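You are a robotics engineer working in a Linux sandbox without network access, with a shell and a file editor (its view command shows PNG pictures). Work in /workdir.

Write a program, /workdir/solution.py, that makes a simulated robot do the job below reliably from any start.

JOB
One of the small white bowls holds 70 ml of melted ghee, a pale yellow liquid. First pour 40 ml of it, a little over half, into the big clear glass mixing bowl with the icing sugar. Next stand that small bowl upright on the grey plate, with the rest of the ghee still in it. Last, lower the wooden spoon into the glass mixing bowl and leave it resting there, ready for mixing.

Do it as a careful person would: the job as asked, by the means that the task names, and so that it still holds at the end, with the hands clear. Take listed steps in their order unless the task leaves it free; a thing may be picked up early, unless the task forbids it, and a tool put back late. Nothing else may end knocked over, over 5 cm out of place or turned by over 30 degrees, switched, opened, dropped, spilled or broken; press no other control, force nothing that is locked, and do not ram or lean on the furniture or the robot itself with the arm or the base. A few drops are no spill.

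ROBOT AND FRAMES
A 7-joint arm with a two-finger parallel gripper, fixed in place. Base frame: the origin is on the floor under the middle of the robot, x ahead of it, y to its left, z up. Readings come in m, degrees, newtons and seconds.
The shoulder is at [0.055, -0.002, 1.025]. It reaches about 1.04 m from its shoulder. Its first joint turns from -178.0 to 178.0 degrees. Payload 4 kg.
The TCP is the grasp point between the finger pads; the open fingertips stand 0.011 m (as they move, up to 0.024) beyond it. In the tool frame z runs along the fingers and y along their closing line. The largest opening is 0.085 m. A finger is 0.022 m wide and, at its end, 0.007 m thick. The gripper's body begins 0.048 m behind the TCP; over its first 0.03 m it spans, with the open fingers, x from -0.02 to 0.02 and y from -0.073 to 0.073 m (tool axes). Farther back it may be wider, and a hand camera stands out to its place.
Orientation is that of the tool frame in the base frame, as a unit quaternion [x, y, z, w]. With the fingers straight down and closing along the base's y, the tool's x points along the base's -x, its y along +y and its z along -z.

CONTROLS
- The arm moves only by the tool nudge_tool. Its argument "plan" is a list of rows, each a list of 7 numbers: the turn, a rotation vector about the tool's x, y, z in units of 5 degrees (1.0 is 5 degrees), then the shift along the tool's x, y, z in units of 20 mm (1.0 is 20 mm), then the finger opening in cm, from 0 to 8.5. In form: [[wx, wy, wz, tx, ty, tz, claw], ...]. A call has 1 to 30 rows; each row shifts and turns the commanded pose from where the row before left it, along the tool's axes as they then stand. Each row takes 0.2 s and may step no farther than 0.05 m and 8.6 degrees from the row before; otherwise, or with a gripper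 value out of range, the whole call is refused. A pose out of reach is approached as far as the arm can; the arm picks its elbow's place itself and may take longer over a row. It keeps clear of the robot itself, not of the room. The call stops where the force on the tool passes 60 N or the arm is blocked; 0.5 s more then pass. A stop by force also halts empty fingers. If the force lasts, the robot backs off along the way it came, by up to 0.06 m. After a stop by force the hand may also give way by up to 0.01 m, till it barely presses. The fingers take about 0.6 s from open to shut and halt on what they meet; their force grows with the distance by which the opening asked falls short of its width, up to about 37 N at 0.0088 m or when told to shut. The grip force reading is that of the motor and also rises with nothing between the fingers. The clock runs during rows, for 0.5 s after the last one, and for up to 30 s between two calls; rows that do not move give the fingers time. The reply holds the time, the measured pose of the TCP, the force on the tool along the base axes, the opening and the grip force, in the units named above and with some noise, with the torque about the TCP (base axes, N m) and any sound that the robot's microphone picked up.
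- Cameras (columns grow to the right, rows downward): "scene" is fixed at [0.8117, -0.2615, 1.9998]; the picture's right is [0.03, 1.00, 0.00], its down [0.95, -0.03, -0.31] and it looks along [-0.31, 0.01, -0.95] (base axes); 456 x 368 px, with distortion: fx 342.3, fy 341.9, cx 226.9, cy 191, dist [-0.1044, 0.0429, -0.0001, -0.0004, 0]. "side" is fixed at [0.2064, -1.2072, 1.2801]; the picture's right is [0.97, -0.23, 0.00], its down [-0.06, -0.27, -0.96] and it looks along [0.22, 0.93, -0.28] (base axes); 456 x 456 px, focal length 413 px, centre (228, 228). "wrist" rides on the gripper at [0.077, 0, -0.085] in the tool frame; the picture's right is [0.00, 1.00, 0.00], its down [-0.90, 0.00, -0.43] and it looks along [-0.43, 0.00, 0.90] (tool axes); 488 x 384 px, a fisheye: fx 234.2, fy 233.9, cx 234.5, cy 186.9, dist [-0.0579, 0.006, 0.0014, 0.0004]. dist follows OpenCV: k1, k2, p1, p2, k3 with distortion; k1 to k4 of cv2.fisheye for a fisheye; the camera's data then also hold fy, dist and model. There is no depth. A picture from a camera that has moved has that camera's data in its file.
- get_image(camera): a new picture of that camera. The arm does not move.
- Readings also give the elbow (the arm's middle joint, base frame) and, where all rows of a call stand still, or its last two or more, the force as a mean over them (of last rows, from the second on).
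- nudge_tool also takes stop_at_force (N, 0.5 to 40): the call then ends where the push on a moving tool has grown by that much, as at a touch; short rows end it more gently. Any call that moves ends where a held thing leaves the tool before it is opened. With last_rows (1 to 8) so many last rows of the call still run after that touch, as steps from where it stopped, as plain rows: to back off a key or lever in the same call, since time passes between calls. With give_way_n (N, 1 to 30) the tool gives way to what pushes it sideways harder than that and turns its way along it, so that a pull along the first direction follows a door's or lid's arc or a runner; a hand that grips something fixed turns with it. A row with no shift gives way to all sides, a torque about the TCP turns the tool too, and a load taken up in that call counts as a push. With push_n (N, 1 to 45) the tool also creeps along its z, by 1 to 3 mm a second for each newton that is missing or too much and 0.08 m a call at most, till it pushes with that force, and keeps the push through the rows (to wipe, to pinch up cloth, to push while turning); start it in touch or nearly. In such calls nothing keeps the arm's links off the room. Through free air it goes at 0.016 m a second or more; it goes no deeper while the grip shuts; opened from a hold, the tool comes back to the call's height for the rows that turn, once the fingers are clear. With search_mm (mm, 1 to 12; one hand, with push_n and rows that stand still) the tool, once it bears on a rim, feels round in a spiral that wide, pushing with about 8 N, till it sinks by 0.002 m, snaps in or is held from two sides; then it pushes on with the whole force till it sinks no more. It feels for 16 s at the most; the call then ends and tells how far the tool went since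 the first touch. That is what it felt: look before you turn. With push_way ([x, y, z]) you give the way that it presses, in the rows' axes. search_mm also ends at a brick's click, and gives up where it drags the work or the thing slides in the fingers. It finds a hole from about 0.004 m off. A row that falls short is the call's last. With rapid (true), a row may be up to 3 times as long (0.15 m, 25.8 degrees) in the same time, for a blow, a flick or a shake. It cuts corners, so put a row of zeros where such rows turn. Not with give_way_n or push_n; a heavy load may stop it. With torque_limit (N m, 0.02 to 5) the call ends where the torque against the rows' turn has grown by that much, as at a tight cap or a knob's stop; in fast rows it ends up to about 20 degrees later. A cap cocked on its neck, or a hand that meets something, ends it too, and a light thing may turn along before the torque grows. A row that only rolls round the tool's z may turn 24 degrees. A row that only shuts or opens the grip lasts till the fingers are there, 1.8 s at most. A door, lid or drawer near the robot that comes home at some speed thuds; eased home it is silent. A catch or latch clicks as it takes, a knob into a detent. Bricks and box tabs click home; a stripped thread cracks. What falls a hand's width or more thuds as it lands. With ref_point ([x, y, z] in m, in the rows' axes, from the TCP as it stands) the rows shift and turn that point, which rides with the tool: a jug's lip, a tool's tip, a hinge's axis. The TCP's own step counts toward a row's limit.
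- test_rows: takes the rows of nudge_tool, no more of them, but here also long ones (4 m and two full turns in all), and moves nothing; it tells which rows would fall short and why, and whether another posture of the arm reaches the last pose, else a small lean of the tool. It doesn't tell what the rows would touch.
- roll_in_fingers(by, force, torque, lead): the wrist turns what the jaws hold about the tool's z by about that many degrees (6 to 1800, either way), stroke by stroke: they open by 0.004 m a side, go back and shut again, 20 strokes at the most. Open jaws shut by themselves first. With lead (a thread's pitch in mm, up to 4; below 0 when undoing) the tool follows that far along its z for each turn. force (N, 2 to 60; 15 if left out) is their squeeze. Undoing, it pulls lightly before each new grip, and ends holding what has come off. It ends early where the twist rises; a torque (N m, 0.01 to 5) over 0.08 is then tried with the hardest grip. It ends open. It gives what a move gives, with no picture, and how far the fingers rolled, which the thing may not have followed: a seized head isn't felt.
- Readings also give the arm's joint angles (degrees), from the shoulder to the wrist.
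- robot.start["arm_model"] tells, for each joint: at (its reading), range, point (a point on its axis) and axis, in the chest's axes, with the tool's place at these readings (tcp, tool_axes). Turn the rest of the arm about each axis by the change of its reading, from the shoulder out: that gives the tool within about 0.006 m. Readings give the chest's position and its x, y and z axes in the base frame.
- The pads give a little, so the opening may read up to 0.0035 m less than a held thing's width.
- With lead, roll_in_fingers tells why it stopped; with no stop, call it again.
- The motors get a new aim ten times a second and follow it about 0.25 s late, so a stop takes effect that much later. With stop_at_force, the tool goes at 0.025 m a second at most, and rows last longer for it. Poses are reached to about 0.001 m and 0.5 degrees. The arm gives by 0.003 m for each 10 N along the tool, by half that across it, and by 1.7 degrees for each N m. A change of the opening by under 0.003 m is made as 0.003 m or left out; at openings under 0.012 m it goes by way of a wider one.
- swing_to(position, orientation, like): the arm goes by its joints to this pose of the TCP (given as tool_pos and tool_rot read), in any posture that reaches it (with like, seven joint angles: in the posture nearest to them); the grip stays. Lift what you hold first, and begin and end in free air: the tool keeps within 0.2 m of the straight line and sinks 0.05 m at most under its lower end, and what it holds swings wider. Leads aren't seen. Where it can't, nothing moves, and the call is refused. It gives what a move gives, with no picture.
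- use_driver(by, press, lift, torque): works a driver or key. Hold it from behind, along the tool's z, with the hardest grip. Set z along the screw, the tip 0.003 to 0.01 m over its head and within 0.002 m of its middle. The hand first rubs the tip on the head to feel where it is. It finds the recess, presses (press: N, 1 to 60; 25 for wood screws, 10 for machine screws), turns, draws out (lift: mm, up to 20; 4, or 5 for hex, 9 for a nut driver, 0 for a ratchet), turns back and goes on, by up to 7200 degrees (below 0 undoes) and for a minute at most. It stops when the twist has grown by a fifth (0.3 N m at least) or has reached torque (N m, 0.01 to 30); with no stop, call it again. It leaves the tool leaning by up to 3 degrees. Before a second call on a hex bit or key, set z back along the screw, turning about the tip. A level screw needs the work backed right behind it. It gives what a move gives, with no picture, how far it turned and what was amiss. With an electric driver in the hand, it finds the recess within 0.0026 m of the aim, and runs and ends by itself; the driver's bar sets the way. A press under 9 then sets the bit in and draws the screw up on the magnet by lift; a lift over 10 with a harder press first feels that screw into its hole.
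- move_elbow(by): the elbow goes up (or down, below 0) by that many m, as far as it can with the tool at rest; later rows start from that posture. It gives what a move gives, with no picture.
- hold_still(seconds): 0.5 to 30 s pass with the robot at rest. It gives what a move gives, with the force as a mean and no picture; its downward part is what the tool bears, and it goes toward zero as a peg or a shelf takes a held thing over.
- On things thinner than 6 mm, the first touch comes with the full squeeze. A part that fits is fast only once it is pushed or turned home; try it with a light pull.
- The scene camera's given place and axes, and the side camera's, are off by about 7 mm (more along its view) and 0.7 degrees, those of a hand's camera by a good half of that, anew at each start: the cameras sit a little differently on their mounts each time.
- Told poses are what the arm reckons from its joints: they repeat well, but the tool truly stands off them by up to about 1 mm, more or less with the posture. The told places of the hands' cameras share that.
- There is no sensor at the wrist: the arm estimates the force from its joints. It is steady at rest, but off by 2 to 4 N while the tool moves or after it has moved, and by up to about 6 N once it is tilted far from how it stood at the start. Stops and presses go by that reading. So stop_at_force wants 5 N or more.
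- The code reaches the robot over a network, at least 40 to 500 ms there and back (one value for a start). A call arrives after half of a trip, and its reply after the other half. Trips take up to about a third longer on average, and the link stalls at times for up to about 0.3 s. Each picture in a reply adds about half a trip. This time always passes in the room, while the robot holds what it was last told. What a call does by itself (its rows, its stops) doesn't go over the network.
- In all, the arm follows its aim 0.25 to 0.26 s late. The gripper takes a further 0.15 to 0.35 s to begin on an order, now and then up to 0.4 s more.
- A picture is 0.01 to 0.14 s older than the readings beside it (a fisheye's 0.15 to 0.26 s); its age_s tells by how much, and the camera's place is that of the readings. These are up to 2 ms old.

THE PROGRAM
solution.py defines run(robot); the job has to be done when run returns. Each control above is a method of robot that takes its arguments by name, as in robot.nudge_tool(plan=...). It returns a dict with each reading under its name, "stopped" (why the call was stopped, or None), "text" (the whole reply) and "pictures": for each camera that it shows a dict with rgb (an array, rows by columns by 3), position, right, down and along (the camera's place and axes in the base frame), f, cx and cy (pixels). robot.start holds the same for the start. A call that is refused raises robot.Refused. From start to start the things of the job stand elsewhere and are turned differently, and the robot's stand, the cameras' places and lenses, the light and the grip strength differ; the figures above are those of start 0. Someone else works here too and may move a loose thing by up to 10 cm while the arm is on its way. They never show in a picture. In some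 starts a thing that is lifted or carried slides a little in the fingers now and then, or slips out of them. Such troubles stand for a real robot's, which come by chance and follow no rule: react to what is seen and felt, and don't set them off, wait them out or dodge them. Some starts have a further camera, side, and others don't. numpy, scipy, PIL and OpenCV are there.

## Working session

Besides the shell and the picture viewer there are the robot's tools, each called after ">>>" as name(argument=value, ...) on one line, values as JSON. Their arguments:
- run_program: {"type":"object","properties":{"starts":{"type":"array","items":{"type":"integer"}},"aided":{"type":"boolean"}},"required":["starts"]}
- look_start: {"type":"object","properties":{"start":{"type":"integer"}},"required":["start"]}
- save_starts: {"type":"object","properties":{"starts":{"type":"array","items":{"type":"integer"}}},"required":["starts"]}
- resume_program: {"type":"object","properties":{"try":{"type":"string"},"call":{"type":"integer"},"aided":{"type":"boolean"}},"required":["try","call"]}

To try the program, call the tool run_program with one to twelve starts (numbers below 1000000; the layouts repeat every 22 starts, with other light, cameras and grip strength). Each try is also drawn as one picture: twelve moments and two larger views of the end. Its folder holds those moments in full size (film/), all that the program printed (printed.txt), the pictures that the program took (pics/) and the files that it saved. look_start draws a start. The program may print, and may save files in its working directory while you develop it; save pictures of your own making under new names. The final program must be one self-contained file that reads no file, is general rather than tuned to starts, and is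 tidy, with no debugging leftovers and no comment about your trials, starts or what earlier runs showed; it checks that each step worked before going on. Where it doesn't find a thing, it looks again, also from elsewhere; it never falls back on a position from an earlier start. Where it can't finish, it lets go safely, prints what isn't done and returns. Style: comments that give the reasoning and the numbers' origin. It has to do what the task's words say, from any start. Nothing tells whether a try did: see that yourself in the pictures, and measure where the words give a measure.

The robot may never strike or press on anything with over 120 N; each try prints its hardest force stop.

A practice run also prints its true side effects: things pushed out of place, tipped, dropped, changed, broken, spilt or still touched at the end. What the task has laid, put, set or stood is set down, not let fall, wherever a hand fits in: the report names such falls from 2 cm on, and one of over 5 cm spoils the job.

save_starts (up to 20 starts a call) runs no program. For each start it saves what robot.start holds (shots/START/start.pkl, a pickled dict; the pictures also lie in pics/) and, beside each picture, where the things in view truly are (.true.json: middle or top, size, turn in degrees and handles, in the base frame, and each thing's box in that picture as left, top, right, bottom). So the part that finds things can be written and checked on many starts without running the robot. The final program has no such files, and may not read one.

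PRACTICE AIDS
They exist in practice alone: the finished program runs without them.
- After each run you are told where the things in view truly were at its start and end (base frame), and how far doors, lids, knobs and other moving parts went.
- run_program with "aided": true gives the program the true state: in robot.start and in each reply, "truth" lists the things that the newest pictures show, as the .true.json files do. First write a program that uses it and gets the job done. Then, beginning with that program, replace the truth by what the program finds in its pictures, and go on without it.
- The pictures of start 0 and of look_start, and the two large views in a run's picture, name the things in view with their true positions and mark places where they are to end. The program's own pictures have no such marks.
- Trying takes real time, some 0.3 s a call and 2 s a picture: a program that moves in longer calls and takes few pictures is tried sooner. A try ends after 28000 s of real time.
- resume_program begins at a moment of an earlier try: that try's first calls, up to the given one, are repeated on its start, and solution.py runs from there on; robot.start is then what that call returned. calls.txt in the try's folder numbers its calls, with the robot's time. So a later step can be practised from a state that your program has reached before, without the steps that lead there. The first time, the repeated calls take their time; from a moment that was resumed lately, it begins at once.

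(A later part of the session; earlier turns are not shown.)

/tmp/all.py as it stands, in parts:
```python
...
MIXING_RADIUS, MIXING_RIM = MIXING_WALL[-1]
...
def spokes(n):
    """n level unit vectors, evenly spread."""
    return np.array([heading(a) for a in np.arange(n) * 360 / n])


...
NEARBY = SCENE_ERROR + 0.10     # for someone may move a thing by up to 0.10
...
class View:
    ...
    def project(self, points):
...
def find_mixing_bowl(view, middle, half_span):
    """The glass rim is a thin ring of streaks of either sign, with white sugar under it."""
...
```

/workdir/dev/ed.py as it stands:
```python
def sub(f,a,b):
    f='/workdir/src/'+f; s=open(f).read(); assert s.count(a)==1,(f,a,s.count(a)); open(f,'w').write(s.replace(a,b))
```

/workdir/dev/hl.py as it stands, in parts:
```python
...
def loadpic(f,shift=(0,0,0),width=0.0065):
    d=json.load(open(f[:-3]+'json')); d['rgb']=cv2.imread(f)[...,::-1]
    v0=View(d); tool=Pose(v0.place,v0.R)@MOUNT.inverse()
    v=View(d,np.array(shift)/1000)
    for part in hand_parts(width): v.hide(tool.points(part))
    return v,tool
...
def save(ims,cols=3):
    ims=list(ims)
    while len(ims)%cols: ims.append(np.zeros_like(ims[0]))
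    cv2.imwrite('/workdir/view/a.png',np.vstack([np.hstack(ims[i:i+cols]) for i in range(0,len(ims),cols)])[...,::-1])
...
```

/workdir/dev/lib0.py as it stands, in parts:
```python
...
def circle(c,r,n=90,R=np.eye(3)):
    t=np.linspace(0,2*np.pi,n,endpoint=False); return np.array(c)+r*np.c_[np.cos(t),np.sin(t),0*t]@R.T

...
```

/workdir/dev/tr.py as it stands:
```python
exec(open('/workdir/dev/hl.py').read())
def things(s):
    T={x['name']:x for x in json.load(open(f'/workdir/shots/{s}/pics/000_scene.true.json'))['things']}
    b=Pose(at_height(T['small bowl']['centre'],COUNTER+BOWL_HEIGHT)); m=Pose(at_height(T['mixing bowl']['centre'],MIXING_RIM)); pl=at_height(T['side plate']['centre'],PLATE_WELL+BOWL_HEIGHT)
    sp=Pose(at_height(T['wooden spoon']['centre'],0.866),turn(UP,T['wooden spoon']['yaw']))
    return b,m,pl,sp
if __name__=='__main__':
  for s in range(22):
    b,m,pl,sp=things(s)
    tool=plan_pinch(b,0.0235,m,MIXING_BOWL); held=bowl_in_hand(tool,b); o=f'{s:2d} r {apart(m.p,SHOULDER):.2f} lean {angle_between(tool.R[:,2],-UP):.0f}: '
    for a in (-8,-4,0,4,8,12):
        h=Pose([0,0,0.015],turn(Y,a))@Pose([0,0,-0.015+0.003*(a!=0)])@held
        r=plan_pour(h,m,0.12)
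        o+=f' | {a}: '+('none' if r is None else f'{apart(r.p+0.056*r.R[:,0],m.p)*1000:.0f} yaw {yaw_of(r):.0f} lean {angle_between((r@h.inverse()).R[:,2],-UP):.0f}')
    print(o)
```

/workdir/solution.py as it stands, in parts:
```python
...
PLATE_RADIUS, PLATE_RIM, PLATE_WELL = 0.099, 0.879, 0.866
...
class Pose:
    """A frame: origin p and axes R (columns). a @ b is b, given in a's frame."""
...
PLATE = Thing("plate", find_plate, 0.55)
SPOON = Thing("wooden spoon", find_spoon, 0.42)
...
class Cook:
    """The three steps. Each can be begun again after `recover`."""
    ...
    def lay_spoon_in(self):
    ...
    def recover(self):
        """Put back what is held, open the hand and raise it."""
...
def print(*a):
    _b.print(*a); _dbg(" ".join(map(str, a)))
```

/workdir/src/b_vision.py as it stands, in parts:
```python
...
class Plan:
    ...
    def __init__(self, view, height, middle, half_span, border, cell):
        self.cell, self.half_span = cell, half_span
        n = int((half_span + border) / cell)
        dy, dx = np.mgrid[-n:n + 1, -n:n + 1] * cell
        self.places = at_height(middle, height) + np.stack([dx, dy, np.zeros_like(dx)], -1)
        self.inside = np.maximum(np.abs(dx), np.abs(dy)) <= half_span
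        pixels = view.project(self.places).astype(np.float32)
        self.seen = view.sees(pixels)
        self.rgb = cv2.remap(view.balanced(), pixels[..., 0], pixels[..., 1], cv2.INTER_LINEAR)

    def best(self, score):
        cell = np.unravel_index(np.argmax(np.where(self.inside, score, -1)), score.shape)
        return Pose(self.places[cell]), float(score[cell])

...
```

>>> run_program(starts=[81,83,103,125,147,169])

```text
start 81: the program ran to its end; ended at 233 s after 108 calls; force stops 0; side effects: none; picture: runs/021_start81/film.png
truly, at the start (base frame, m): small bowl middle [0.798, -0.242, 0.888], turned -48.0 degrees; mixing bowl middle [0.8, -0.483, 0.919], turned -90.0 degrees; side plate middle [0.286, -0.315, 0.87], turned 81.0 degrees; wooden spoon middle [0.298, -0.727, 0.868], turned 48.0 degrees
truly, at the end (base frame, m): small bowl middle [0.298, -0.32, 0.894], turned -121.0 degrees; mixing bowl middle [0.8, -0.483, 0.919], turned -90.0 degrees; side plate middle [0.286, -0.315, 0.87], turned 81.0 degrees; wooden spoon middle [0.811, -0.435, 0.944], turned -111.0 degrees; pinch bowl middle [0.613, -0.261, 0.881], turned -90.0 degrees; place mat middle [0.71, -0.466, 0.861], its own corners [[0.47, -0.3, 0.862], [0.47, -0.632, 0.862], [0.95, -0.633, 0.862], [0.95, -0.3, 0.862]], 100% lying open; fluted ramekin middle [0.687, -0.23, 0.879], turned -90.0 degrees
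truly, parts that move: kitchen scale tare button slides from 0 (shut) to 2 (open) mm: -0 at the start, -0 to -0 on the way, -0 at the end
Poured about 38 ml of ghee; 32 ml are left.
The small bowl stands on the plate.
The spoon rests in the mixing bowl.

start 83: the program ran to its end; ended at 217 s after 99 calls; force stops 0; side effects: none; picture: runs/021_start83/film.png
truly, at the start (base frame, m): small bowl middle [0.889, -0.254, 0.888], turned -8.0 degrees; mixing bowl middle [0.79, -0.483, 0.919], turned 80.0 degrees; side plate middle [0.358, -0.181, 0.87], turned 152.0 degrees; wooden spoon middle [0.345, -0.646, 0.868], turned 95.0 degrees; dish of chopped pistachios middle [0.6, -0.05, 0.875], turned -90.0 degrees; pestle middle [0.58, 0.15, 0.879], turned -82.0 degrees
truly, at the end (base frame, m): small bowl middle [0.36, -0.183, 0.894], turned -61.0 degrees; mixing bowl middle [0.79, -0.483, 0.919], turned 80.0 degrees; side plate middle [0.358, -0.181, 0.87], turned 152.0 degrees; wooden spoon middle [0.83, -0.446, 0.941], turned -139.0 degrees; pinch bowl middle [0.663, -0.261, 0.881], turned -90.0 degrees; place mat middle [0.76, -0.466, 0.861], its own corners [[0.52, -0.3, 0.862], [0.52, -0.632, 0.862], [1.0, -0.633, 0.862], [1.0, -0.3, 0.862]], 100% lying open; fluted ramekin middle [0.737, -0.23, 0.879], turned -90.0 degrees
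truly, parts that move: kitchen scale tare button slides from 0 (shut) to 2 (open) mm: -0 at the start, -0 to -0 on the way, -0 at the end; utensil drawer slides from 0 (shut) to 340 (open) mm: 0 at the start, 0 to 0 on the way, 0 at the end; linen drawer slides from 0 (shut) to 340 (open) mm: 0 at the start, 0 to 0 on the way, 0 at the end; dial turns from 0 (shut) to 355 (open) degrees: 0 at the start, 0 to 0 on the way, 0 at the end
Poured about 38 ml of ghee; 31 ml are left.
The small bowl stands on the plate.
The spoon rests in the mixing bowl.

start 103: the program ran to its end; ended at 215 s after 103 calls; force stops 0; side effects: none; picture: runs/021_start103/film.png
truly, at the start (base frame, m): small bowl middle [0.798, -0.242, 0.888], turned -48.0 degrees; mixing bowl middle [0.8, -0.483, 0.919], turned -90.0 degrees; side plate middle [0.286, -0.315, 0.87], turned 81.0 degrees; wooden spoon middle [0.298, -0.727, 0.868], turned 48.0 degrees
truly, at the end (base frame, m): small bowl middle [0.282, -0.316, 0.894], turned -127.0 degrees; mixing bowl middle [0.8, -0.483, 0.919], turned -90.0 degrees; side plate middle [0.286, -0.315, 0.87], turned 81.0 degrees; wooden spoon middle [0.822, -0.444, 0.944], turned -126.0 degrees; pinch bowl middle [0.613, -0.261, 0.881], turned -90.0 degrees; place mat middle [0.71, -0.466, 0.861], its own corners [[0.47, -0.299, 0.862], [0.47, -0.632, 0.862], [0.95, -0.632, 0.862], [0.95, -0.299, 0.862]], 100% lying open; fluted ramekin middle [0.687, -0.23, 0.879], turned -90.0 degrees
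truly, parts that move: kitchen scale tare button slides from 0 (shut) to 2 (open) mm: -0 at the start, -0 to -0 on the way, -0 at the end
Poured about 39 ml of ghee; 31 ml are left.
The small bowl stands on the plate.
Could not yet lay the spoon into the mixing bowl: the spoon is not where it was.
The spoon rests in the mixing bowl.

start 125: the program ran to its end; ended at 205 s after 109 calls; force stops 0; side effects: none; picture: runs/021_start125/film.png
truly, at the start (base frame, m): small bowl middle [0.798, -0.242, 0.888], turned -48.0 degrees; mixing bowl middle [0.8, -0.483, 0.919], turned -90.0 degrees; side plate middle [0.286, -0.315, 0.87], turned 81.0 degrees; wooden spoon middle [0.298, -0.727, 0.868], turned 48.0 degrees; dish of chopped pistachios middle [0.55, -0.05, 0.875], turned -90.0 degrees; pinch bowl middle [0.613, -0.261, 0.881], turned -90.0 degrees; pestle middle [0.53, 0.15, 0.879], turned -82.0 degrees; ramekin of semolina middle [0.67, -0.04, 0.883], turned -90.0 degrees
truly, at the end (base frame, m): small bowl middle [0.284, -0.317, 0.894], turned -124.0 degrees; mixing bowl middle [0.8, -0.483, 0.919], turned -90.0 degrees; side plate middle [0.286, -0.315, 0.87], turned 81.0 degrees; wooden spoon middle [0.83, -0.444, 0.943], turned -123.0 degrees; pinch bowl middle [0.613, -0.261, 0.881], turned -90.0 degrees; place mat middle [0.71, -0.466, 0.861], its own corners [[0.47, -0.299, 0.862], [0.47, -0.632, 0.862], [0.95, -0.633, 0.862], [0.95, -0.3, 0.862]], 100% lying open; fluted ramekin middle [0.687, -0.23, 0.879], turned -90.0 degrees
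truly, parts that move: kitchen scale tare button slides from 0 (shut) to 2 (open) mm: -0 at the start, -0 to -0 on the way, -0 at the end; dial turns from 0 (shut) to 355 (open) degrees: 0 at the start, 0 to 0 on the way, 0 at the end
Poured about 40 ml of ghee; 30 ml are left.
The small bowl stands on the plate.
Could not yet lay the spoon into the mixing bowl: stopped in row 9: the held thing left the tool; the commanded pose is now the measured one.
The spoon rests in the mixing bowl.

start 147: the program ran to its end; ended at 210 s after 110 calls; force stops 0; side effects: none; picture: runs/021_start147/film.png
truly, at the start (base frame, m): small bowl middle [0.798, -0.242, 0.888], turned -48.0 degrees; mixing bowl middle [0.8, -0.483, 0.919], turned -90.0 degrees; side plate middle [0.286, -0.315, 0.87], turned 81.0 degrees; wooden spoon middle [0.298, -0.727, 0.868], turned 48.0 degrees; pestle middle [0.53, 0.15, 0.879], turned -82.0 degrees; dish of chopped pistachios middle [0.55, -0.05, 0.875], turned -90.0 degrees
truly, at the end (base frame, m): small bowl middle [0.297, -0.318, 0.894], turned -122.0 degrees; mixing bowl middle [0.8, -0.483, 0.919], turned -90.0 degrees; side plate middle [0.286, -0.315, 0.87], turned 81.0 degrees; wooden spoon middle [0.825, -0.436, 0.945], turned -125.0 degrees; pinch bowl middle [0.613, -0.261, 0.881], turned -90.0 degrees; place mat middle [0.71, -0.466, 0.861], its own corners [[0.47, -0.3, 0.862], [0.47, -0.632, 0.862], [0.95, -0.633, 0.862], [0.95, -0.3, 0.862]], 100% lying open; fluted ramekin middle [0.687, -0.23, 0.879], turned -90.0 degrees
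truly, parts that move: kitchen scale tare button slides from 0 (shut) to 2 (open) mm: -0 at the start, -0 to -0 on the way, -0 at the end; dial turns from 0 (shut) to 355 (open) degrees: 0 at the start, 0 to 0 on the way, 0 at the end
Poured about 40 ml of ghee; 30 ml are left.
The small bowl stands on the plate.
The spoon rests in the mixing bowl.

start 169: the program ran to its end; ended at 219 s after 110 calls; force stops 0; side effects: none; picture: runs/021_start169/film.png
truly, at the start (base frame, m): small bowl middle [0.798, -0.242, 0.888], turned -48.0 degrees; mixing bowl middle [0.8, -0.483, 0.919], turned -90.0 degrees; side plate middle [0.286, -0.315, 0.87], turned 81.0 degrees; wooden spoon middle [0.298, -0.727, 0.868], turned 48.0 degrees; dish of chopped pistachios middle [0.55, -0.05, 0.875], turned -90.0 degrees; pinch bowl middle [0.613, -0.261, 0.881], turned -90.0 degrees; pestle middle [0.53, 0.15, 0.879], turned -82.0 degrees; ramekin of semolina middle [0.67, -0.04, 0.883], turned -90.0 degrees
truly, at the end (base frame, m): small bowl middle [0.296, -0.319, 0.894], turned -124.0 degrees; mixing bowl middle [0.8, -0.483, 0.919], turned -90.0 degrees; side plate middle [0.286, -0.315, 0.87], turned 81.0 degrees; wooden spoon middle [0.826, -0.444, 0.944], turned -126.0 degrees; pinch bowl middle [0.613, -0.261, 0.881], turned -90.0 degrees; place mat middle [0.71, -0.466, 0.861], its own corners [[0.47, -0.299, 0.862], [0.47, -0.632, 0.862], [0.95, -0.633, 0.862], [0.95, -0.3, 0.862]], 100% lying open; fluted ramekin middle [0.687, -0.23, 0.879], turned -90.0 degrees
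truly, parts that move: kitchen scale tare button slides from 0 (shut) to 2 (open) mm: -0 at the start, -0 to -0 on the way, -0 at the end; dial turns from 0 (shut) to 355 (open) degrees: 0 at the start, 0 to 0 on the way, 0 at the end
Poured about 40 ml of ghee; 30 ml are left.
The small bowl stands on the plate.
The spoon rests in the mixing bowl.
```

```bash
cd /workdir; for s in 81 83 147; do echo == $s; cat runs/021_start$s/debug.txt; done
```

```text
== 81
#spot mixing bowl 0.94 [ 790. -492.]
#spot plate 0.81 [ 286. -320.]
#spot plate 0.84 [ 294. -312.]
#spot mixing bowl 0.67 [ 802. -480.]
#spot bowl of ghee 0.92 [ 787. -255.]
#spot bowl of ghee 0.98 [ 799. -240.]
#examine shift [2.93526723 2.40861513 3.63033019] ml [np.float64(68.92905542820886), np.float64(70.6750015279051)]
#standing 1.00 ml 66.7 [ 2.  -2.5 -3.8]
#standing 0.99 ml 69.2 [ 0.8 -0.3 -1.7]
#bowl overlap 20.0 tilt 2.1 ml 61.7 score 1.00 w 0.0077 [-3.9 43.2 16.1]
#bowl overlap 19.1 tilt 0.0 ml 63.2 score 1.00 w 0.0077 [-4.5 43.2 16.8]
#bowl overlap 18.0 tilt 1.4 ml 58.1 score 1.00 w 0.0077 [-4.2 43.2 18.9]
#bowl overlap 18.8 tilt 0.5 ml 54.7 score 1.00 w 0.0077 [-3.5 43.2 18.4]
#bowl overlap 18.2 tilt 0.9 ml 60.4 score 1.00 w 0.0077 [-4.6 43.2 18.1]
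#spot mixing bowl 0.87 [ 806. -488.]
#bowl overlap 18.5 tilt 0.6 ml 30.8 score 1.00 w 0.0077 [-4.4 43.2 17.9]
#tilt 48.4 aim 36.5 after 38.4 misread 2.0 keep 29.8
#bowl overlap 17.9 tilt 1.0 ml 29.4 score 1.00 w 0.0077 [-4.7 43.2 18.5]
#spot mixing bowl 0.88 [ 802. -484.]
#bowl overlap 18.4 tilt 1.0 ml 23.1 score 1.00 w 0.0077 [-4.7 43.2 17.7]
#tilt 51.9 aim 29.8 after 31.7 misread 2.4 keep 29.8
Poured about 38 ml of ghee; 32 ml are left.
#bowl overlap 19.2 tilt 0.7 ml 18.5 score 1.00 w 0.0077 [-3.6 43.2 17.7]
#bowl overlap 18.2 tilt 0.6 ml 19.2 score 1.00 w 0.0077 [-3.9 43.2 18.9]
#bowl overlap 20.5 tilt 2.8 ml 21.8 score 1.00 w 0.0077 [-4.  43.2 15.3]
#bowl overlap 18.4 tilt 1.6 ml 20.5 score 0.96 w 0.0077 [-4.6 43.2 17.7]
#bowl overlap 18.0 tilt 0.4 ml 21.8 score 0.98 w 0.0077 [-5.3 43.2 17.6]
#spot plate 0.82 [ 294. -320.]
#set down True gap -3.6
#bowl overlap 19.7 tilt 0.4 ml 22.5 score 0.98 w 0.0077 [-4.3 43.2 16.1]
#spot plate 0.92 [ 298. -316.]
#standing 1.00 ml 29.6 [ 2.6 -1.4 -1. ]
#spot plate 1.00 [ 286. -312.]
The small bowl stands on the plate.
#spot mixing bowl 0.67 [ 798. -480.]
#spoon in 0.01
#spot wooden spoon 0.54 [ 291. -728.]
#spot wooden spoon 0.62 [ 296. -730.]
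#spoon lying 0.59 2.0 along 3
#spoon lying 0.55 0.8 along 0
#spoon down True [ 0. -0.  2.] lean -35
#spot wooden spoon 0.76 [ 292. -583.]
#spoon lying 0.79 1.1 along -6
#spoon lying 0.67 0.4 along -6
#spot mixing bowl 0.74 [ 802. -480.]
#spoon down True [ 1. -0.  5.] lean 5
#spot mixing bowl 0.65 [ 802. -484.]
#spoon in 0.74
The spoon rests in the mixing bowl.
== 83
#spot mixing bowl 0.84 [ 806. -468.]
#spot plate 0.99 [ 362. -176.]
#spot plate 0.96 [ 358. -172.]
#spot mixing bowl 0.83 [ 782. -472.]
#spot bowl of ghee 0.95 [ 901. -246.]
#spot bowl of ghee 0.99 [ 886. -246.]
#examine shift [ 5.40859952 -3.33939865 11.955481  ] ml [np.float64(68.54072416429301), np.float64(70.88598736046042)]
#examine shift [ 4.84377934 -3.20876155 12.08274912] ml [np.float64(68.86370038497222), np.float64(70.97266512389052)]
#standing 0.97 ml 66.4 [ 2.6 -2.  -3.9]
#standing 0.97 ml 66.3 [ 2.4 -0.9 -2. ]
#bowl overlap 21.1 tilt 3.1 ml 61.0 score 0.96 w 0.0073 [-1.7 43.2 16.8]
#bowl overlap 19.8 tilt 0.3 ml 61.4 score 0.99 w 0.0073 [-2.6 43.2 17.7]
#bowl overlap 20.1 tilt 0.6 ml 61.7 score 1.00 w 0.0073 [-2.8 43.2 17.2]
#bowl overlap 20.0 tilt 0.4 ml 55.7 score 1.00 w 0.0073 [-2.7 43.2 17.4]
#bowl overlap 19.1 tilt 1.2 ml 59.6 score 0.99 w 0.0073 [-2.7 43.2 18.9]
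#spot mixing bowl 0.79 [ 794. -484.]
#bowl overlap 18.6 tilt 4.3 ml 31.6 score 0.99 w 0.0068 [-2.5 43.2 19.5]
#bowl overlap 18.4 tilt 0.2 ml 31.1 score 0.99 w 0.0068 [-2.9 43.2 19.4]
#tilt 48.3 aim 36.6 after 39.6 misread 2.2 keep 29.9
#bowl overlap 18.3 tilt 0.0 ml 31.0 score 0.98 w 0.0068 [-2.8 43.2 19.6]
#spot mixing bowl 0.81 [ 790. -472.]
#bowl overlap 18.1 tilt 0.7 ml 23.3 score 0.98 w 0.0064 [-3.  43.2 19.8]
#tilt 52.3 aim 29.9 after 31.4 misread 2.2 keep 29.9
Poured about 38 ml of ghee; 31 ml are left.
#bowl overlap 17.2 tilt 0.7 ml 23.0 score 0.98 w 0.0064 [-3.5 43.2 20.5]
#bowl overlap 17.9 tilt 1.1 ml 24.0 score 0.98 w 0.0064 [-3.3 43.2 19.6]
#bowl overlap 18.0 tilt 0.1 ml 22.6 score 0.98 w 0.0064 [-3.2 43.2 19.6]
#bowl overlap 17.7 tilt 0.5 ml 21.6 score 0.98 w 0.0064 [-3.2 43.2 19.9]
#bowl overlap 18.4 tilt 0.3 ml 23.1 score 0.98 w 0.0064 [-3.5 43.2 18.8]
#spot plate 1.00 [ 358. -184.]
#bowl overlap 18.1 tilt 0.2 ml 18.4 score 0.97 w 0.0064 [-3.9 43.2 18.9]
#spot plate 1.00 [ 358. -184.]
#set down True gap -2.6
#bowl overlap 18.2 tilt 0.5 ml 23.2 score 0.98 w 0.0064 [-3.8 43.2 18.9]
#spot plate 1.00 [ 362. -184.]
#standing 0.99 ml 29.1 [2.9 1.3 0.3]
#spot plate 1.00 [ 358. -176.]
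The small bowl stands on the plate.
#spot mixing bowl 0.78 [ 790. -480.]
#spoon in 0.01
#spot wooden spoon 0.63 [ 357. -650.]
#spot wooden spoon 0.71 [ 346. -647.]
#spoon lying 0.60 1.6 along -9
#spoon lying 0.55 2.6 along -12
#spot mixing bowl 0.59 [ 786. -476.]
#spoon down True [0. 1. 2.] lean -10
#spot mixing bowl 0.74 [ 790. -480.]
#spoon in 0.76
The spoon rests in the mixing bowl.
== 147
#spot mixing bowl 0.82 [ 798. -472.]
#spot plate 0.82 [ 286. -308.]
#spot plate 0.85 [ 294. -316.]
#spot mixing bowl 0.63 [ 802. -480.]
#spot bowl of ghee 0.33 [ 811. -240.]
#spot bowl of ghee 0.95 [ 807. -242.]
#spot bowl of ghee 1.00 [ 801. -242.]
#examine shift [-1.06297948  5.88239911  0.84301032] ml [np.float64(69.14681603795343), np.float64(71.32952612782319)]
#standing 0.95 ml 65.3 [ 1.2 -0.5 -3.3]
#standing 0.97 ml 69.6 [ 0.1 -0.  -1.3]
#bowl overlap 20.1 tilt 1.7 ml 60.5 score 0.95 w 0.0076 [-4.4 43.2 15.3]
#bowl overlap 19.9 tilt 0.4 ml 50.5 score 1.00 w 0.0076 [-3.9 43.2 16.2]
#bowl overlap 19.7 tilt 0.8 ml 64.5 score 1.00 w 0.0076 [-4.6 43.2 15.8]
#bowl overlap 19.4 tilt 0.4 ml 56.5 score 1.00 w 0.0076 [-4.7 43.2 16. ]
#bowl overlap 19.0 tilt 0.6 ml 62.9 score 1.00 w 0.0076 [-4.8 43.2 16.6]
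#spot mixing bowl 0.81 [ 802. -484.]
#bowl overlap 19.6 tilt 0.4 ml 34.9 score 1.00 w 0.0076 [-4.6 43.2 16.1]
#tilt 48.2 aim 36.9 after 41.1 misread 1.6 keep 30.2
#bowl overlap 18.9 tilt 0.3 ml 34.0 score 1.00 w 0.0076 [-4.8 43.2 16.9]
#spot mixing bowl 0.80 [ 802. -484.]
#bowl overlap 19.2 tilt 0.5 ml 23.9 score 0.99 w 0.0076 [-4.7 43.2 16.4]
#tilt 52.6 aim 30.2 after 30.5 misread 1.8 keep 30.2
Poured about 40 ml of ghee; 30 ml are left.
#bowl overlap 19.2 tilt 0.9 ml 19.0 score 0.97 w 0.0076 [-4.7 43.2 16.5]
#bowl overlap 19.4 tilt 1.5 ml 22.6 score 0.96 w 0.0076 [-5.  43.2 15.9]
#bowl overlap 19.6 tilt 0.0 ml 21.0 score 0.94 w 0.0076 [-5.1 43.2 15.5]
#bowl overlap 19.2 tilt 0.3 ml 21.3 score 0.95 w 0.0076 [-5.5 43.2 15.6]
#bowl overlap 19.5 tilt 0.4 ml 26.2 score 0.96 w 0.0076 [-5.1 43.2 15.5]
#spot plate 0.64 [ 294. -316.]
#set down True gap -2.6
#bowl overlap 19.2 tilt 0.4 ml 23.3 score 0.95 w 0.0076 [-5.2 43.2 15.9]
#spot plate 0.91 [ 294. -316.]
#standing 0.98 ml 28.6 [ 2.9 -0.1 -1.3]
#spot plate 1.00 [ 286. -312.]
The small bowl stands on the plate.
#spot mixing bowl 0.67 [ 802. -476.]
#spoon in 0.01
#spot wooden spoon 0.54 [ 294. -726.]
#spot wooden spoon 0.61 [ 297. -727.]
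#spoon lying 0.58 0.7 along 3
#spoon lying 0.58 1.6 along 0
#spoon down True [-1. -1.  2.] lean -40
#spot wooden spoon 0.74 [ 292. -578.]
#spoon lying 0.78 1.9 along -9
#spoon lying 0.67 1.2 along -9
#spot mixing bowl 0.62 [ 802. -476.]
#spoon down True [-1. -1.  5.] lean 5
#spot mixing bowl 0.65 [ 798. -480.]
#spoon in 0.74
The spoon rests in the mixing bowl.
```

View /workdir/runs/021_start81/film.png

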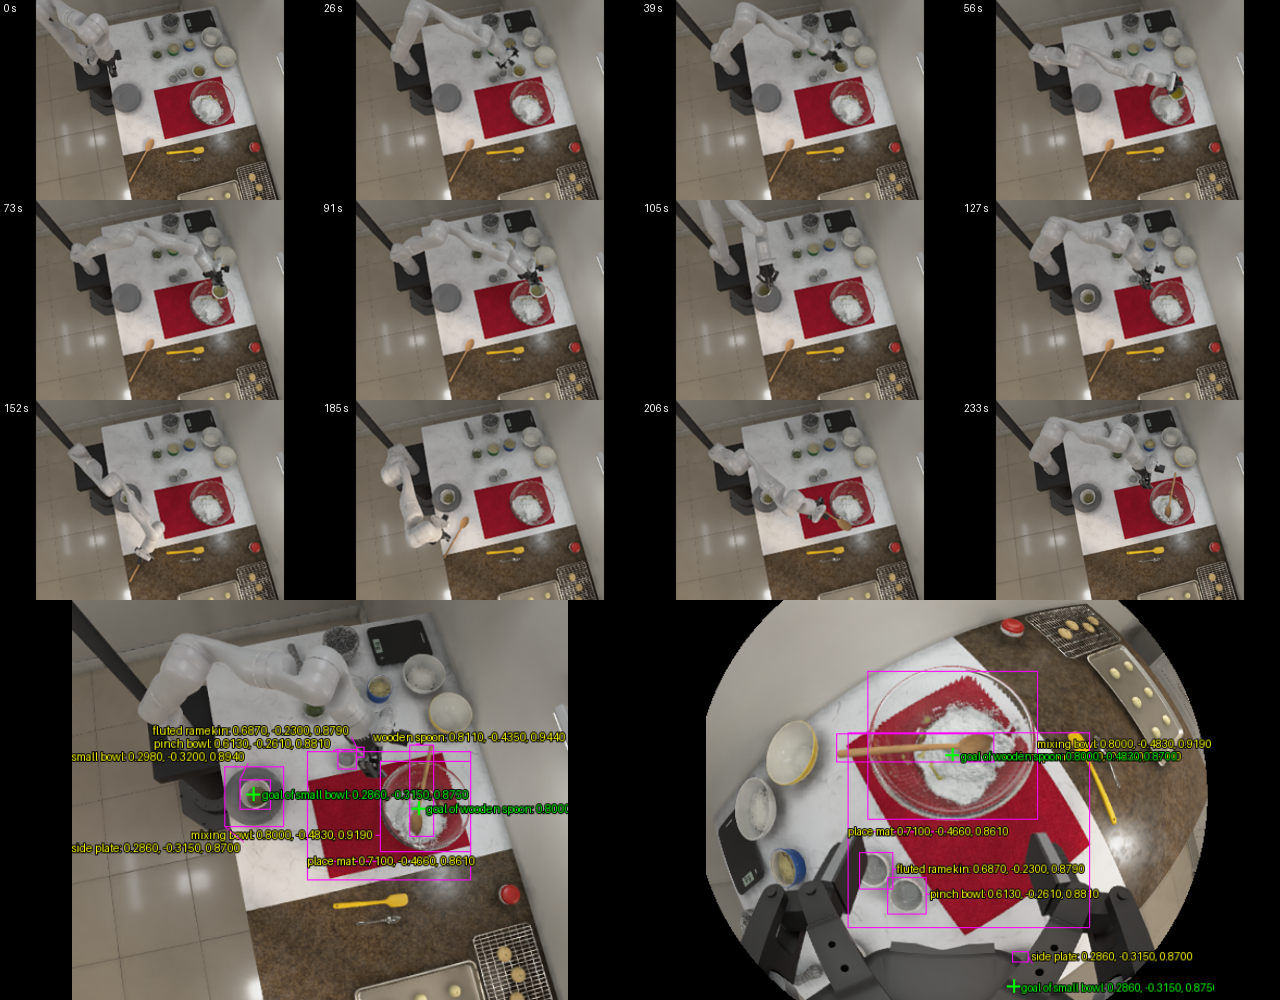

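```bash
cd /workdir; cat build.sh; cat runs/021_start103/debug.txt | tail -18; cat > dev/x_spoon.py <<'EOF'


def run(robot):
    robot.start.setdefault("pictures", {})
    robot.start["pictures"]["scene"] = robot.get_image(camera="scene")["pictures"]["scene"]
    cook = Cook(robot)
    cook.arm.camera_shift = np.array([2.9, 2.4, 3.6]) / 1000
    cook.where[PLATE] = Pose([0.286, -0.315, PLATE_RIM])
    cook.where[SPOON] = Pose([0.3, -0.76, 0.866])
    for i in range(4):
        try:
            cook.recover()
            cook.lay_spoon_in()
            break
        except Trouble as t:
            print(t)
EOF
./build.sh dev/x_spoon.py; tail -5 solution.py
```

```text
#!/bin/sh
# ./build.sh [extra.py]: development build (debug lines go to a file); FINAL=1 strips them.
cd /workdir
cat src/a_base.py src/b_vision.py src/c_bowl.py src/d_arm.py src/e_plans.py src/f_job.py > /tmp/all.py
if [ -n "$FINAL" ]; then
  grep -v 'print(f"#' /tmp/all.py | sed 's/touched = //' > solution.py
else
  sed 's/print(f"#/_dbg(f"#/' /tmp/all.py > solution.py
  cat >> solution.py <<'P'


import builtins as _b
def _dbg(s):
    with open("debug.txt", "a") as f:
        f.write(s + "\n")
def print(*a):
    _b.print(*a); _dbg(" ".join(map(str, a)))
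P
fi
[ -n "$1" ] && cat "$1" >> solution.py
python3 -c "import ast;ast.parse(open('solution.py').read())"
#spot plate 0.93 [ 290. -316.]
The small bowl stands on the plate.
#spot mixing bowl 0.66 [ 798. -480.]
#spoon in 0.02
#spot wooden spoon 0.50 [ 294. -722.]
#spot wooden spoon 0.55 [ 296. -728.]
#spoon lying 0.03 1.9 along 60
Could not yet lay the spoon into the mixing bowl: the spoon is not where it was.
#spot mixing bowl 0.66 [ 802. -480.]
#spoon in 0.01
#spot wooden spoon 0.65 [ 295. -642.]
#spoon lying 0.57 2.3 along 6
#spoon lying 0.56 0.7 along 3
#spot mixing bowl 0.66 [ 802. -476.]
#spoon down True [1. 1. 5.] lean -15
#spot mixing bowl 0.74 [ 802. -480.]
#spoon in 0.78
The spoon rests in the mixing bowl.
            cook.recover()
            cook.lay_spoon_in()
            break
        except Trouble as t:
            print(t)
```

>>> resume_program(try="020_start81", call=79)

```text
start 81: the program ran to its end; ended at 282 s after 58 calls; force stops 0; side effects: none; picture: runs/022_start81/film.png
truly, at the start (base frame, m): small bowl middle [0.798, -0.242, 0.888], turned -48.0 degrees; mixing bowl middle [0.8, -0.483, 0.919], turned -90.0 degrees; side plate middle [0.286, -0.315, 0.87], turned 81.0 degrees; wooden spoon middle [0.298, -0.727, 0.868], turned 48.0 degrees
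truly, at the end (base frame, m): small bowl middle [0.299, -0.316, 0.894], turned -122.0 degrees; mixing bowl middle [0.8, -0.483, 0.919], turned -90.0 degrees; side plate middle [0.286, -0.315, 0.87], turned 81.0 degrees; wooden spoon middle [0.823, -0.438, 0.943], turned -121.0 degrees; pinch bowl middle [0.613, -0.261, 0.881], turned -90.0 degrees; place mat middle [0.71, -0.466, 0.861], its own corners [[0.47, -0.299, 0.862], [0.47, -0.632, 0.862], [0.95, -0.633, 0.862], [0.95, -0.3, 0.862]], 100% lying open; fluted ramekin middle [0.687, -0.23, 0.879], turned -90.0 degrees
truly, parts that move: dial turns from 0 (shut) to 355 (open) degrees: 0 at the start, 0 to 0 on the way, 0 at the end
The spoon rests in the mixing bowl.
```

```bash
cd /workdir; cat runs/022_start81/debug.txt; ls runs/022_start81/pics | grep png | tr '\n' ' '; cat runs/022_start81/calls.txt | tail -60 | tr '\n' ';'
```

```text
#spot mixing bowl 0.92 [ 790. -492.]
#spot mixing bowl 0.67 [ 798. -480.]
#spoon in 0.01
#spot wooden spoon 0.53 [ 300. -783.]
#spoon lying 0.62 3.1 along 0
#spoon lying 0.57 0.7 along -3
#spoon down True [ 1. -0.  2.] lean -40
#spot wooden spoon 0.72 [ 297. -634.]
#spoon lying 0.74 0.8 along -9
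#spoon lying 0.63 0.7 along -9
#spot mixing bowl 0.54 [ 762. -516.]
#spot mixing bowl 0.61 [ 790. -484.]
#spot mixing bowl 0.54 [ 790. -480.]
#spoon down True [4. 5. 6.] lean -5
#spot mixing bowl 0.64 [ 802. -480.]
#spoon in 0.69
The spoon rests in the mixing bowl.
102_scene.png 108_wrist.png 111_wrist.png 117_wrist.png 121_wrist.png 134_wrist.png 140_wrist.png 143_wrist.png 152_wrist.png 156_wrist.png 161_wrist.png 169_wrist.png 78 153.3 s nudge_tool;79 155.3 s nudge_tool;80 155.7 s get_image;81 157.8 s hold_still;82 158.9 s nudge_tool;83 160.0 s nudge_tool;84 166.0 s swing_to;85 166.4 s get_image;86 169.9 s swing_to;87 170.9 s nudge_tool;88 171.3 s get_image;89 173.5 s nudge_tool;90 175.0 s nudge_tool;91 179.0 s swing_to;92 181.1 s nudge_tool;93 181.5 s get_image;94 183.2 s nudge_tool;95 186.2 s nudge_tool;96 186.7 s get_image;97 189.0 s nudge_tool;98 190.4 s nudge_tool;99 193.3 s nudge_tool;100 195.0 s nudge_tool;101 198.5 s nudge_tool;102 200.0 s nudge_tool;103 201.4 s nudge_tool;104 203.4 s nudge_tool;105 208.3 s swing_to;106 209.4 s nudge_tool;107 209.8 s get_image;108 212.2 s nudge_tool;109 213.7 s nudge_tool;110 221.3 s swing_to;111 223.4 s nudge_tool;112 223.8 s get_image;113 225.5 s nudge_tool;114 228.4 s nudge_tool;115 228.8 s get_image;116 230.9 s nudge_tool;117 232.4 s nudge_tool;118 234.8 s nudge_tool;119 241.7 s nudge_tool;120 247.6 s nudge_tool;121 249.2 s nudge_tool;122 249.6 s get_image;123 251.4 s nudge_tool;124 252.7 s nudge_tool;125 254.2 s nudge_tool;126 254.6 s get_image;127 257.1 s nudge_tool;128 259.2 s nudge_tool;129 261.4 s nudge_tool;130 261.8 s get_image;131 267.8 s nudge_tool;132 271.0 s nudge_tool;133 272.7 s nudge_tool;134 274.1 s nudge_tool;135 276.1 s nudge_tool;136 281.2 s swing_to;137 281.5 s get_image;
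```

```bash
cd /workdir/dev; cat > tmix.py <<'EOF'
from hl import *
d='/workdir/runs/022_start81/pics/'
ims=[]
for n in ('117','121','152','156','161','169'):
    v,tool=loadpic(d+n+'_wrist.png',(2.9,2.4,3.6),width=0.012 if n in('152','156','161') else 0.035)
    im=v.rgb.astype(np.uint8).copy()
    if int(n)>150:
        pose,score=find_mixing_bowl(v,np.array([.8,-.48,0]),NEARBY); print(n,pose.p*1000,score)
        for p,c in ((pose.p,(255,0,255)),(np.array([.8,-.483,MIXING_RIM]),(0,255,0))):
            for q in v.project(p+MIXING_RADIUS*spokes(60)): cv2.circle(im,tuple(int(a) for a in q),1,c,-1)
    ims.append(im)
save(ims,3)
EOF
python3 tmix.py; grep -h -B1 "#spoon down" ../runs/02[01]_*/debug.txt ../runs/017*/debug.txt | grep mixing | tr '\n' ' '
```

```text
152 [ 804. -484.  975.] 0.5655940771102905
156 [ 792. -484.  975.] 0.5548517107963562
161 [ 804. -484.  975.] 0.5658929347991943
169 [ 808. -484.  975.] 0.6561488509178162
#spot mixing bowl 0.59 [ 770. -484.] #spot mixing bowl 0.61 [  50. -800.] #spot mixing bowl 0.68 [690.  48.] #spot mixing bowl 0.62 [786. 168.] #spot mixing bowl 0.69 [ 762. -104.] #spot mixing bowl 0.69 [ 754. -520.] #spot mixing bowl 0.68 [ 726. -456.] #spot mixing bowl 0.68 [ 654. -496.] #spot mixing bowl 0.68 [686.  56.] #spot mixing bowl 0.52 [466. 684.] #spot mixing bowl 0.66 [ 802. -476.] #spot mixing bowl 0.56 [ 806. -472.] #spot mixing bowl 0.62 [ 802. -476.] #spot mixing bowl 0.65 [ 806. -480.] #spot mixing bowl 0.74 [ 802. -480.] #spot mixing bowl 0.59 [ 786. -476.] #spot mixing bowl 0.57 [450. 692.] #spot mixing bowl 0.61 [ 754. -472.] #spot mixing bowl 0.84 [ 662. -500.] #spot mixing bowl 0.57 [686.  52.] #spot mixing bowl 0.62 [850.  -8.] #spot mixing bowl 0.62 [ 650. -444.] #spot mixing bowl 0.58 [790. 168.] #spot mixing bowl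 0.53 [466. 680.] #spot mixing bowl 0.72 [ 766. -100.] #spot mixing bowl 0.68 [ 734. -436.] #spot mixing bowl 0.61 [ 746. -420.] #spot mixing bowl 0.71 [ 802. -480.] 
```

View /workdir/view/a.png

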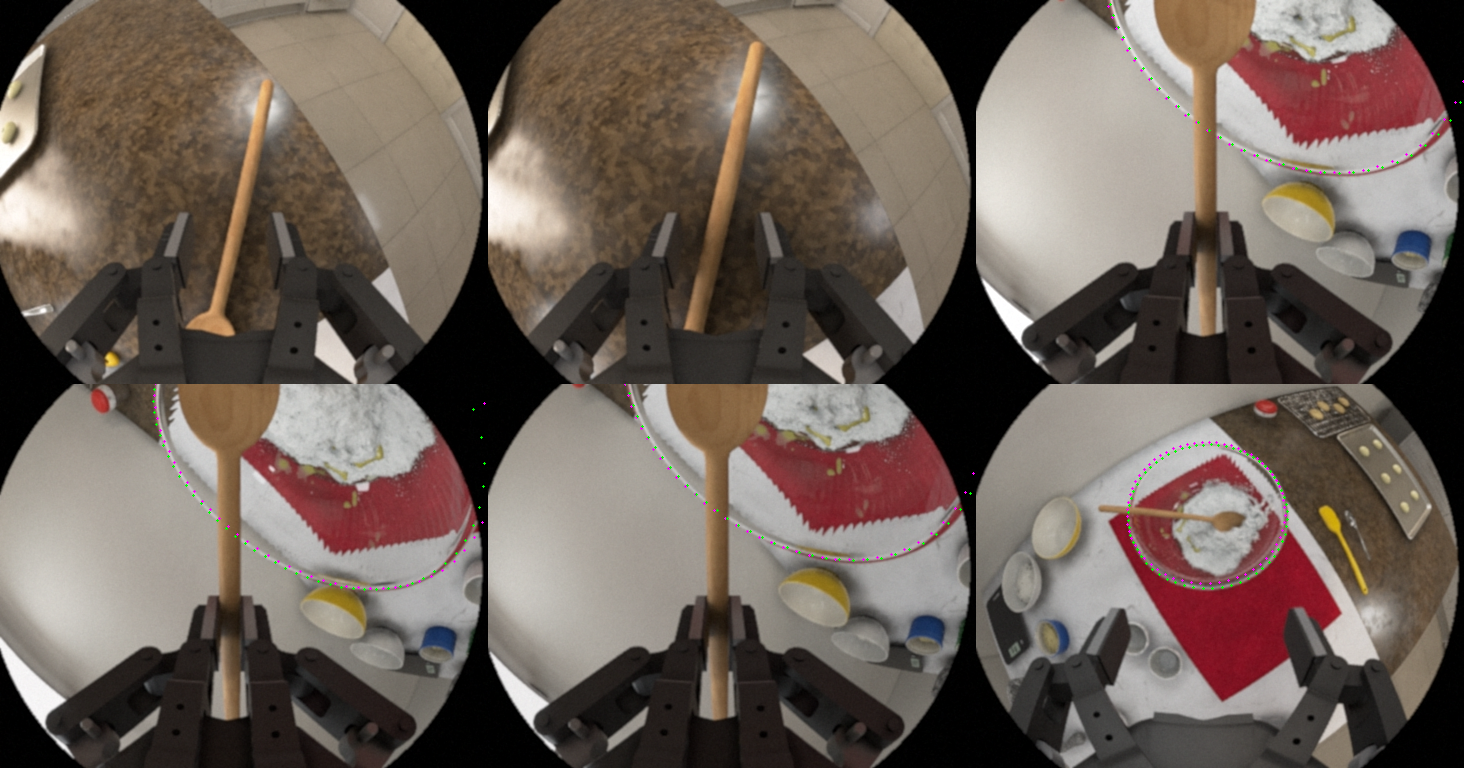

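```bash
cd /workdir/dev; cat > tmix2.py <<'EOF'
from hl import *
d='/workdir/runs/022_start81/pics/'
for n in ('152','156','161'):
    v,tool=loadpic(d+n+'_wrist.png',(2.9,2.4,3.6),width=0.012)
    o=n
    for mid in ((.798,-.48),(.799,-.481),(.8,-.482),(.801,-.479),(.762,-.516),(.75,-.45),(.85,-.55)):
        pose,score=find_mixing_bowl(v,np.array([*mid,0]),NEARBY); o+=f' | {pose.p[:2]*1000} {score:.2f}'
    print(o)
EOF
python3 tmix2.py; cat > e2.py <<'EOF'
from ed import *
sub('b_vision.py','''        self.inside = np.maximum(np.abs(dx), np.abs(dy)) <= half_span
''','''        # Part of a rim fits several places about equally, so to be taken for moved a thing
        # has to match better by 0.1 than it does in the middle, where it was last seen.
        inside = np.maximum(np.abs(dx), np.abs(dy)) <= half_span
        self.handicap = np.where(inside, np.interp(np.hypot(dx, dy), [0.01, 0.04], [0, 0.1]), np.inf)
''')
sub('b_vision.py','np.argmax(np.where(self.inside, score, -1))','np.argmax(score - self.handicap)')
EOF
python3 e2.py; python3 tmix2.py; grep -n "inside" ../src/*.py; cat tv2.py; (python3 tv2.py 0 > /tmp/a0.txt & python3 tv2.py 1 > /tmp/a1.txt; wait); tail -20 /tmp/a0.txt /tmp/a1.txt
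```

```text
152 | [ 762. -516.] 0.54 | [ 791. -481.] 0.57 | [ 804. -486.] 0.55 | [ 805. -483.] 0.52 | [ 762. -516.] 0.54 | [ 762. -518.] 0.56 | [ 762. -518.] 0.56
156 | [ 790. -484.] 0.61 | [ 791. -485.] 0.57 | [ 788. -486.] 0.55 | [ 789. -483.] 0.55 | [ 790. -484.] 0.61 | [ 802. -486.] 0.55 | [ 802. -486.] 0.55
161 | [ 790. -480.] 0.54 | [ 791. -481.] 0.55 | [ 792. -478.] 0.57 | [ 801. -487.] 0.56 | [ 790. -480.] 0.54 | [ 802. -486.] 0.53 | [ 802. -486.] 0.53
152 | [ 806. -484.] 0.54 | [ 791. -481.] 0.57 | [ 804. -486.] 0.55 | [ 805. -483.] 0.52 | [ 762. -516.] 0.54 | [ 762. -518.] 0.56 | [ 762. -518.] 0.56
156 | [ 790. -484.] 0.61 | [ 791. -485.] 0.57 | [ 792. -482.] 0.55 | [ 789. -483.] 0.55 | [ 790. -484.] 0.61 | [ 802. -486.] 0.55 | [ 802. -486.] 0.55
161 | [ 790. -480.] 0.54 | [ 791. -481.] 0.55 | [ 792. -478.] 0.57 | [ 801. -487.] 0.56 | [ 762. -520.] 0.50 | [ 802. -486.] 0.53 | [ 802. -486.] 0.53
../src/a_base.py:29:BOWL_EDGE_RADIUS = 0.0434       # where the shaded inside meets the lit top of the rim
../src/b_vision.py:74:        inside = np.maximum(np.abs(dx), np.abs(dy)) <= half_span
../src/b_vision.py:75:        self.handicap = np.where(inside, np.interp(np.hypot(dx, dy), [0.01, 0.04], [0, 0.1]), np.inf)
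exec(open('/workdir/dev/tr.py').read().split("if __name__")[0])
for s in range(int(sys.argv[1]),100,2):
    b,m,pl,sp=things(s); v=View(pickle.load(open(f'/workdir/shots/{s}/start.pkl','rb'))['pictures']['scene'])
    for th,t,x in ((GHEE,b.p,(70,)),(MIXING_BOWL,m.p,()),(PLATE,pl,()),(SPOON,sp.p,())):
        p,sc=th.find(v,SHOULDER+.25*X,.95,*x); e=apart(p.p,t)
        if sc<th.sure or e>0.038: print(s,th.name,'%.2f e %.0f'%(sc,e*1000),'FALSE' if sc>=th.sure else 'not found')tail: option used in invalid context -- 2
```

```bash
cat /tmp/a0.txt /tmp/a1.txt
```

```text
0 bowl of ghee 0.18 e 303 not found
16 bowl of ghee 0.19 e 307 not found
46 bowl of ghee 0.16 e 708 not found
50 bowl of ghee 0.17 e 182 not found
54 plate 0.40 e 602 not found
64 bowl of ghee 0.22 e 187 not found
76 wooden spoon 0.28 e 25 not found
78 plate 0.47 e 7 not found
90 bowl of ghee 0.29 e 146 not found
3 wooden spoon 0.33 e 13 not found
15 bowl of ghee 0.16 e 713 not found
21 bowl of ghee 0.17 e 500 not found
27 wooden spoon 0.33 e 20 not found
29 bowl of ghee 0.20 e 205 not found
37 bowl of ghee 0.58 e 41 FALSE
43 plate 0.43 e 476 not found
45 bowl of ghee 0.16 e 717 not found
47 plate 0.49 e 10 not found
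47 wooden spoon 0.23 e 6 not found
69 plate 0.79 e 40 FALSE
69 wooden spoon 0.66 e 41 FALSE
73 bowl of ghee 0.14 e 1148 not found
73 wooden spoon 0.39 e 21 not found
85 wooden spoon 0.41 e 17 not found
91 plate 0.52 e 24 not found
```

```bash
cd /workdir; ./build.sh; wc -l solution.py
```

```text
1383 solution.py
```

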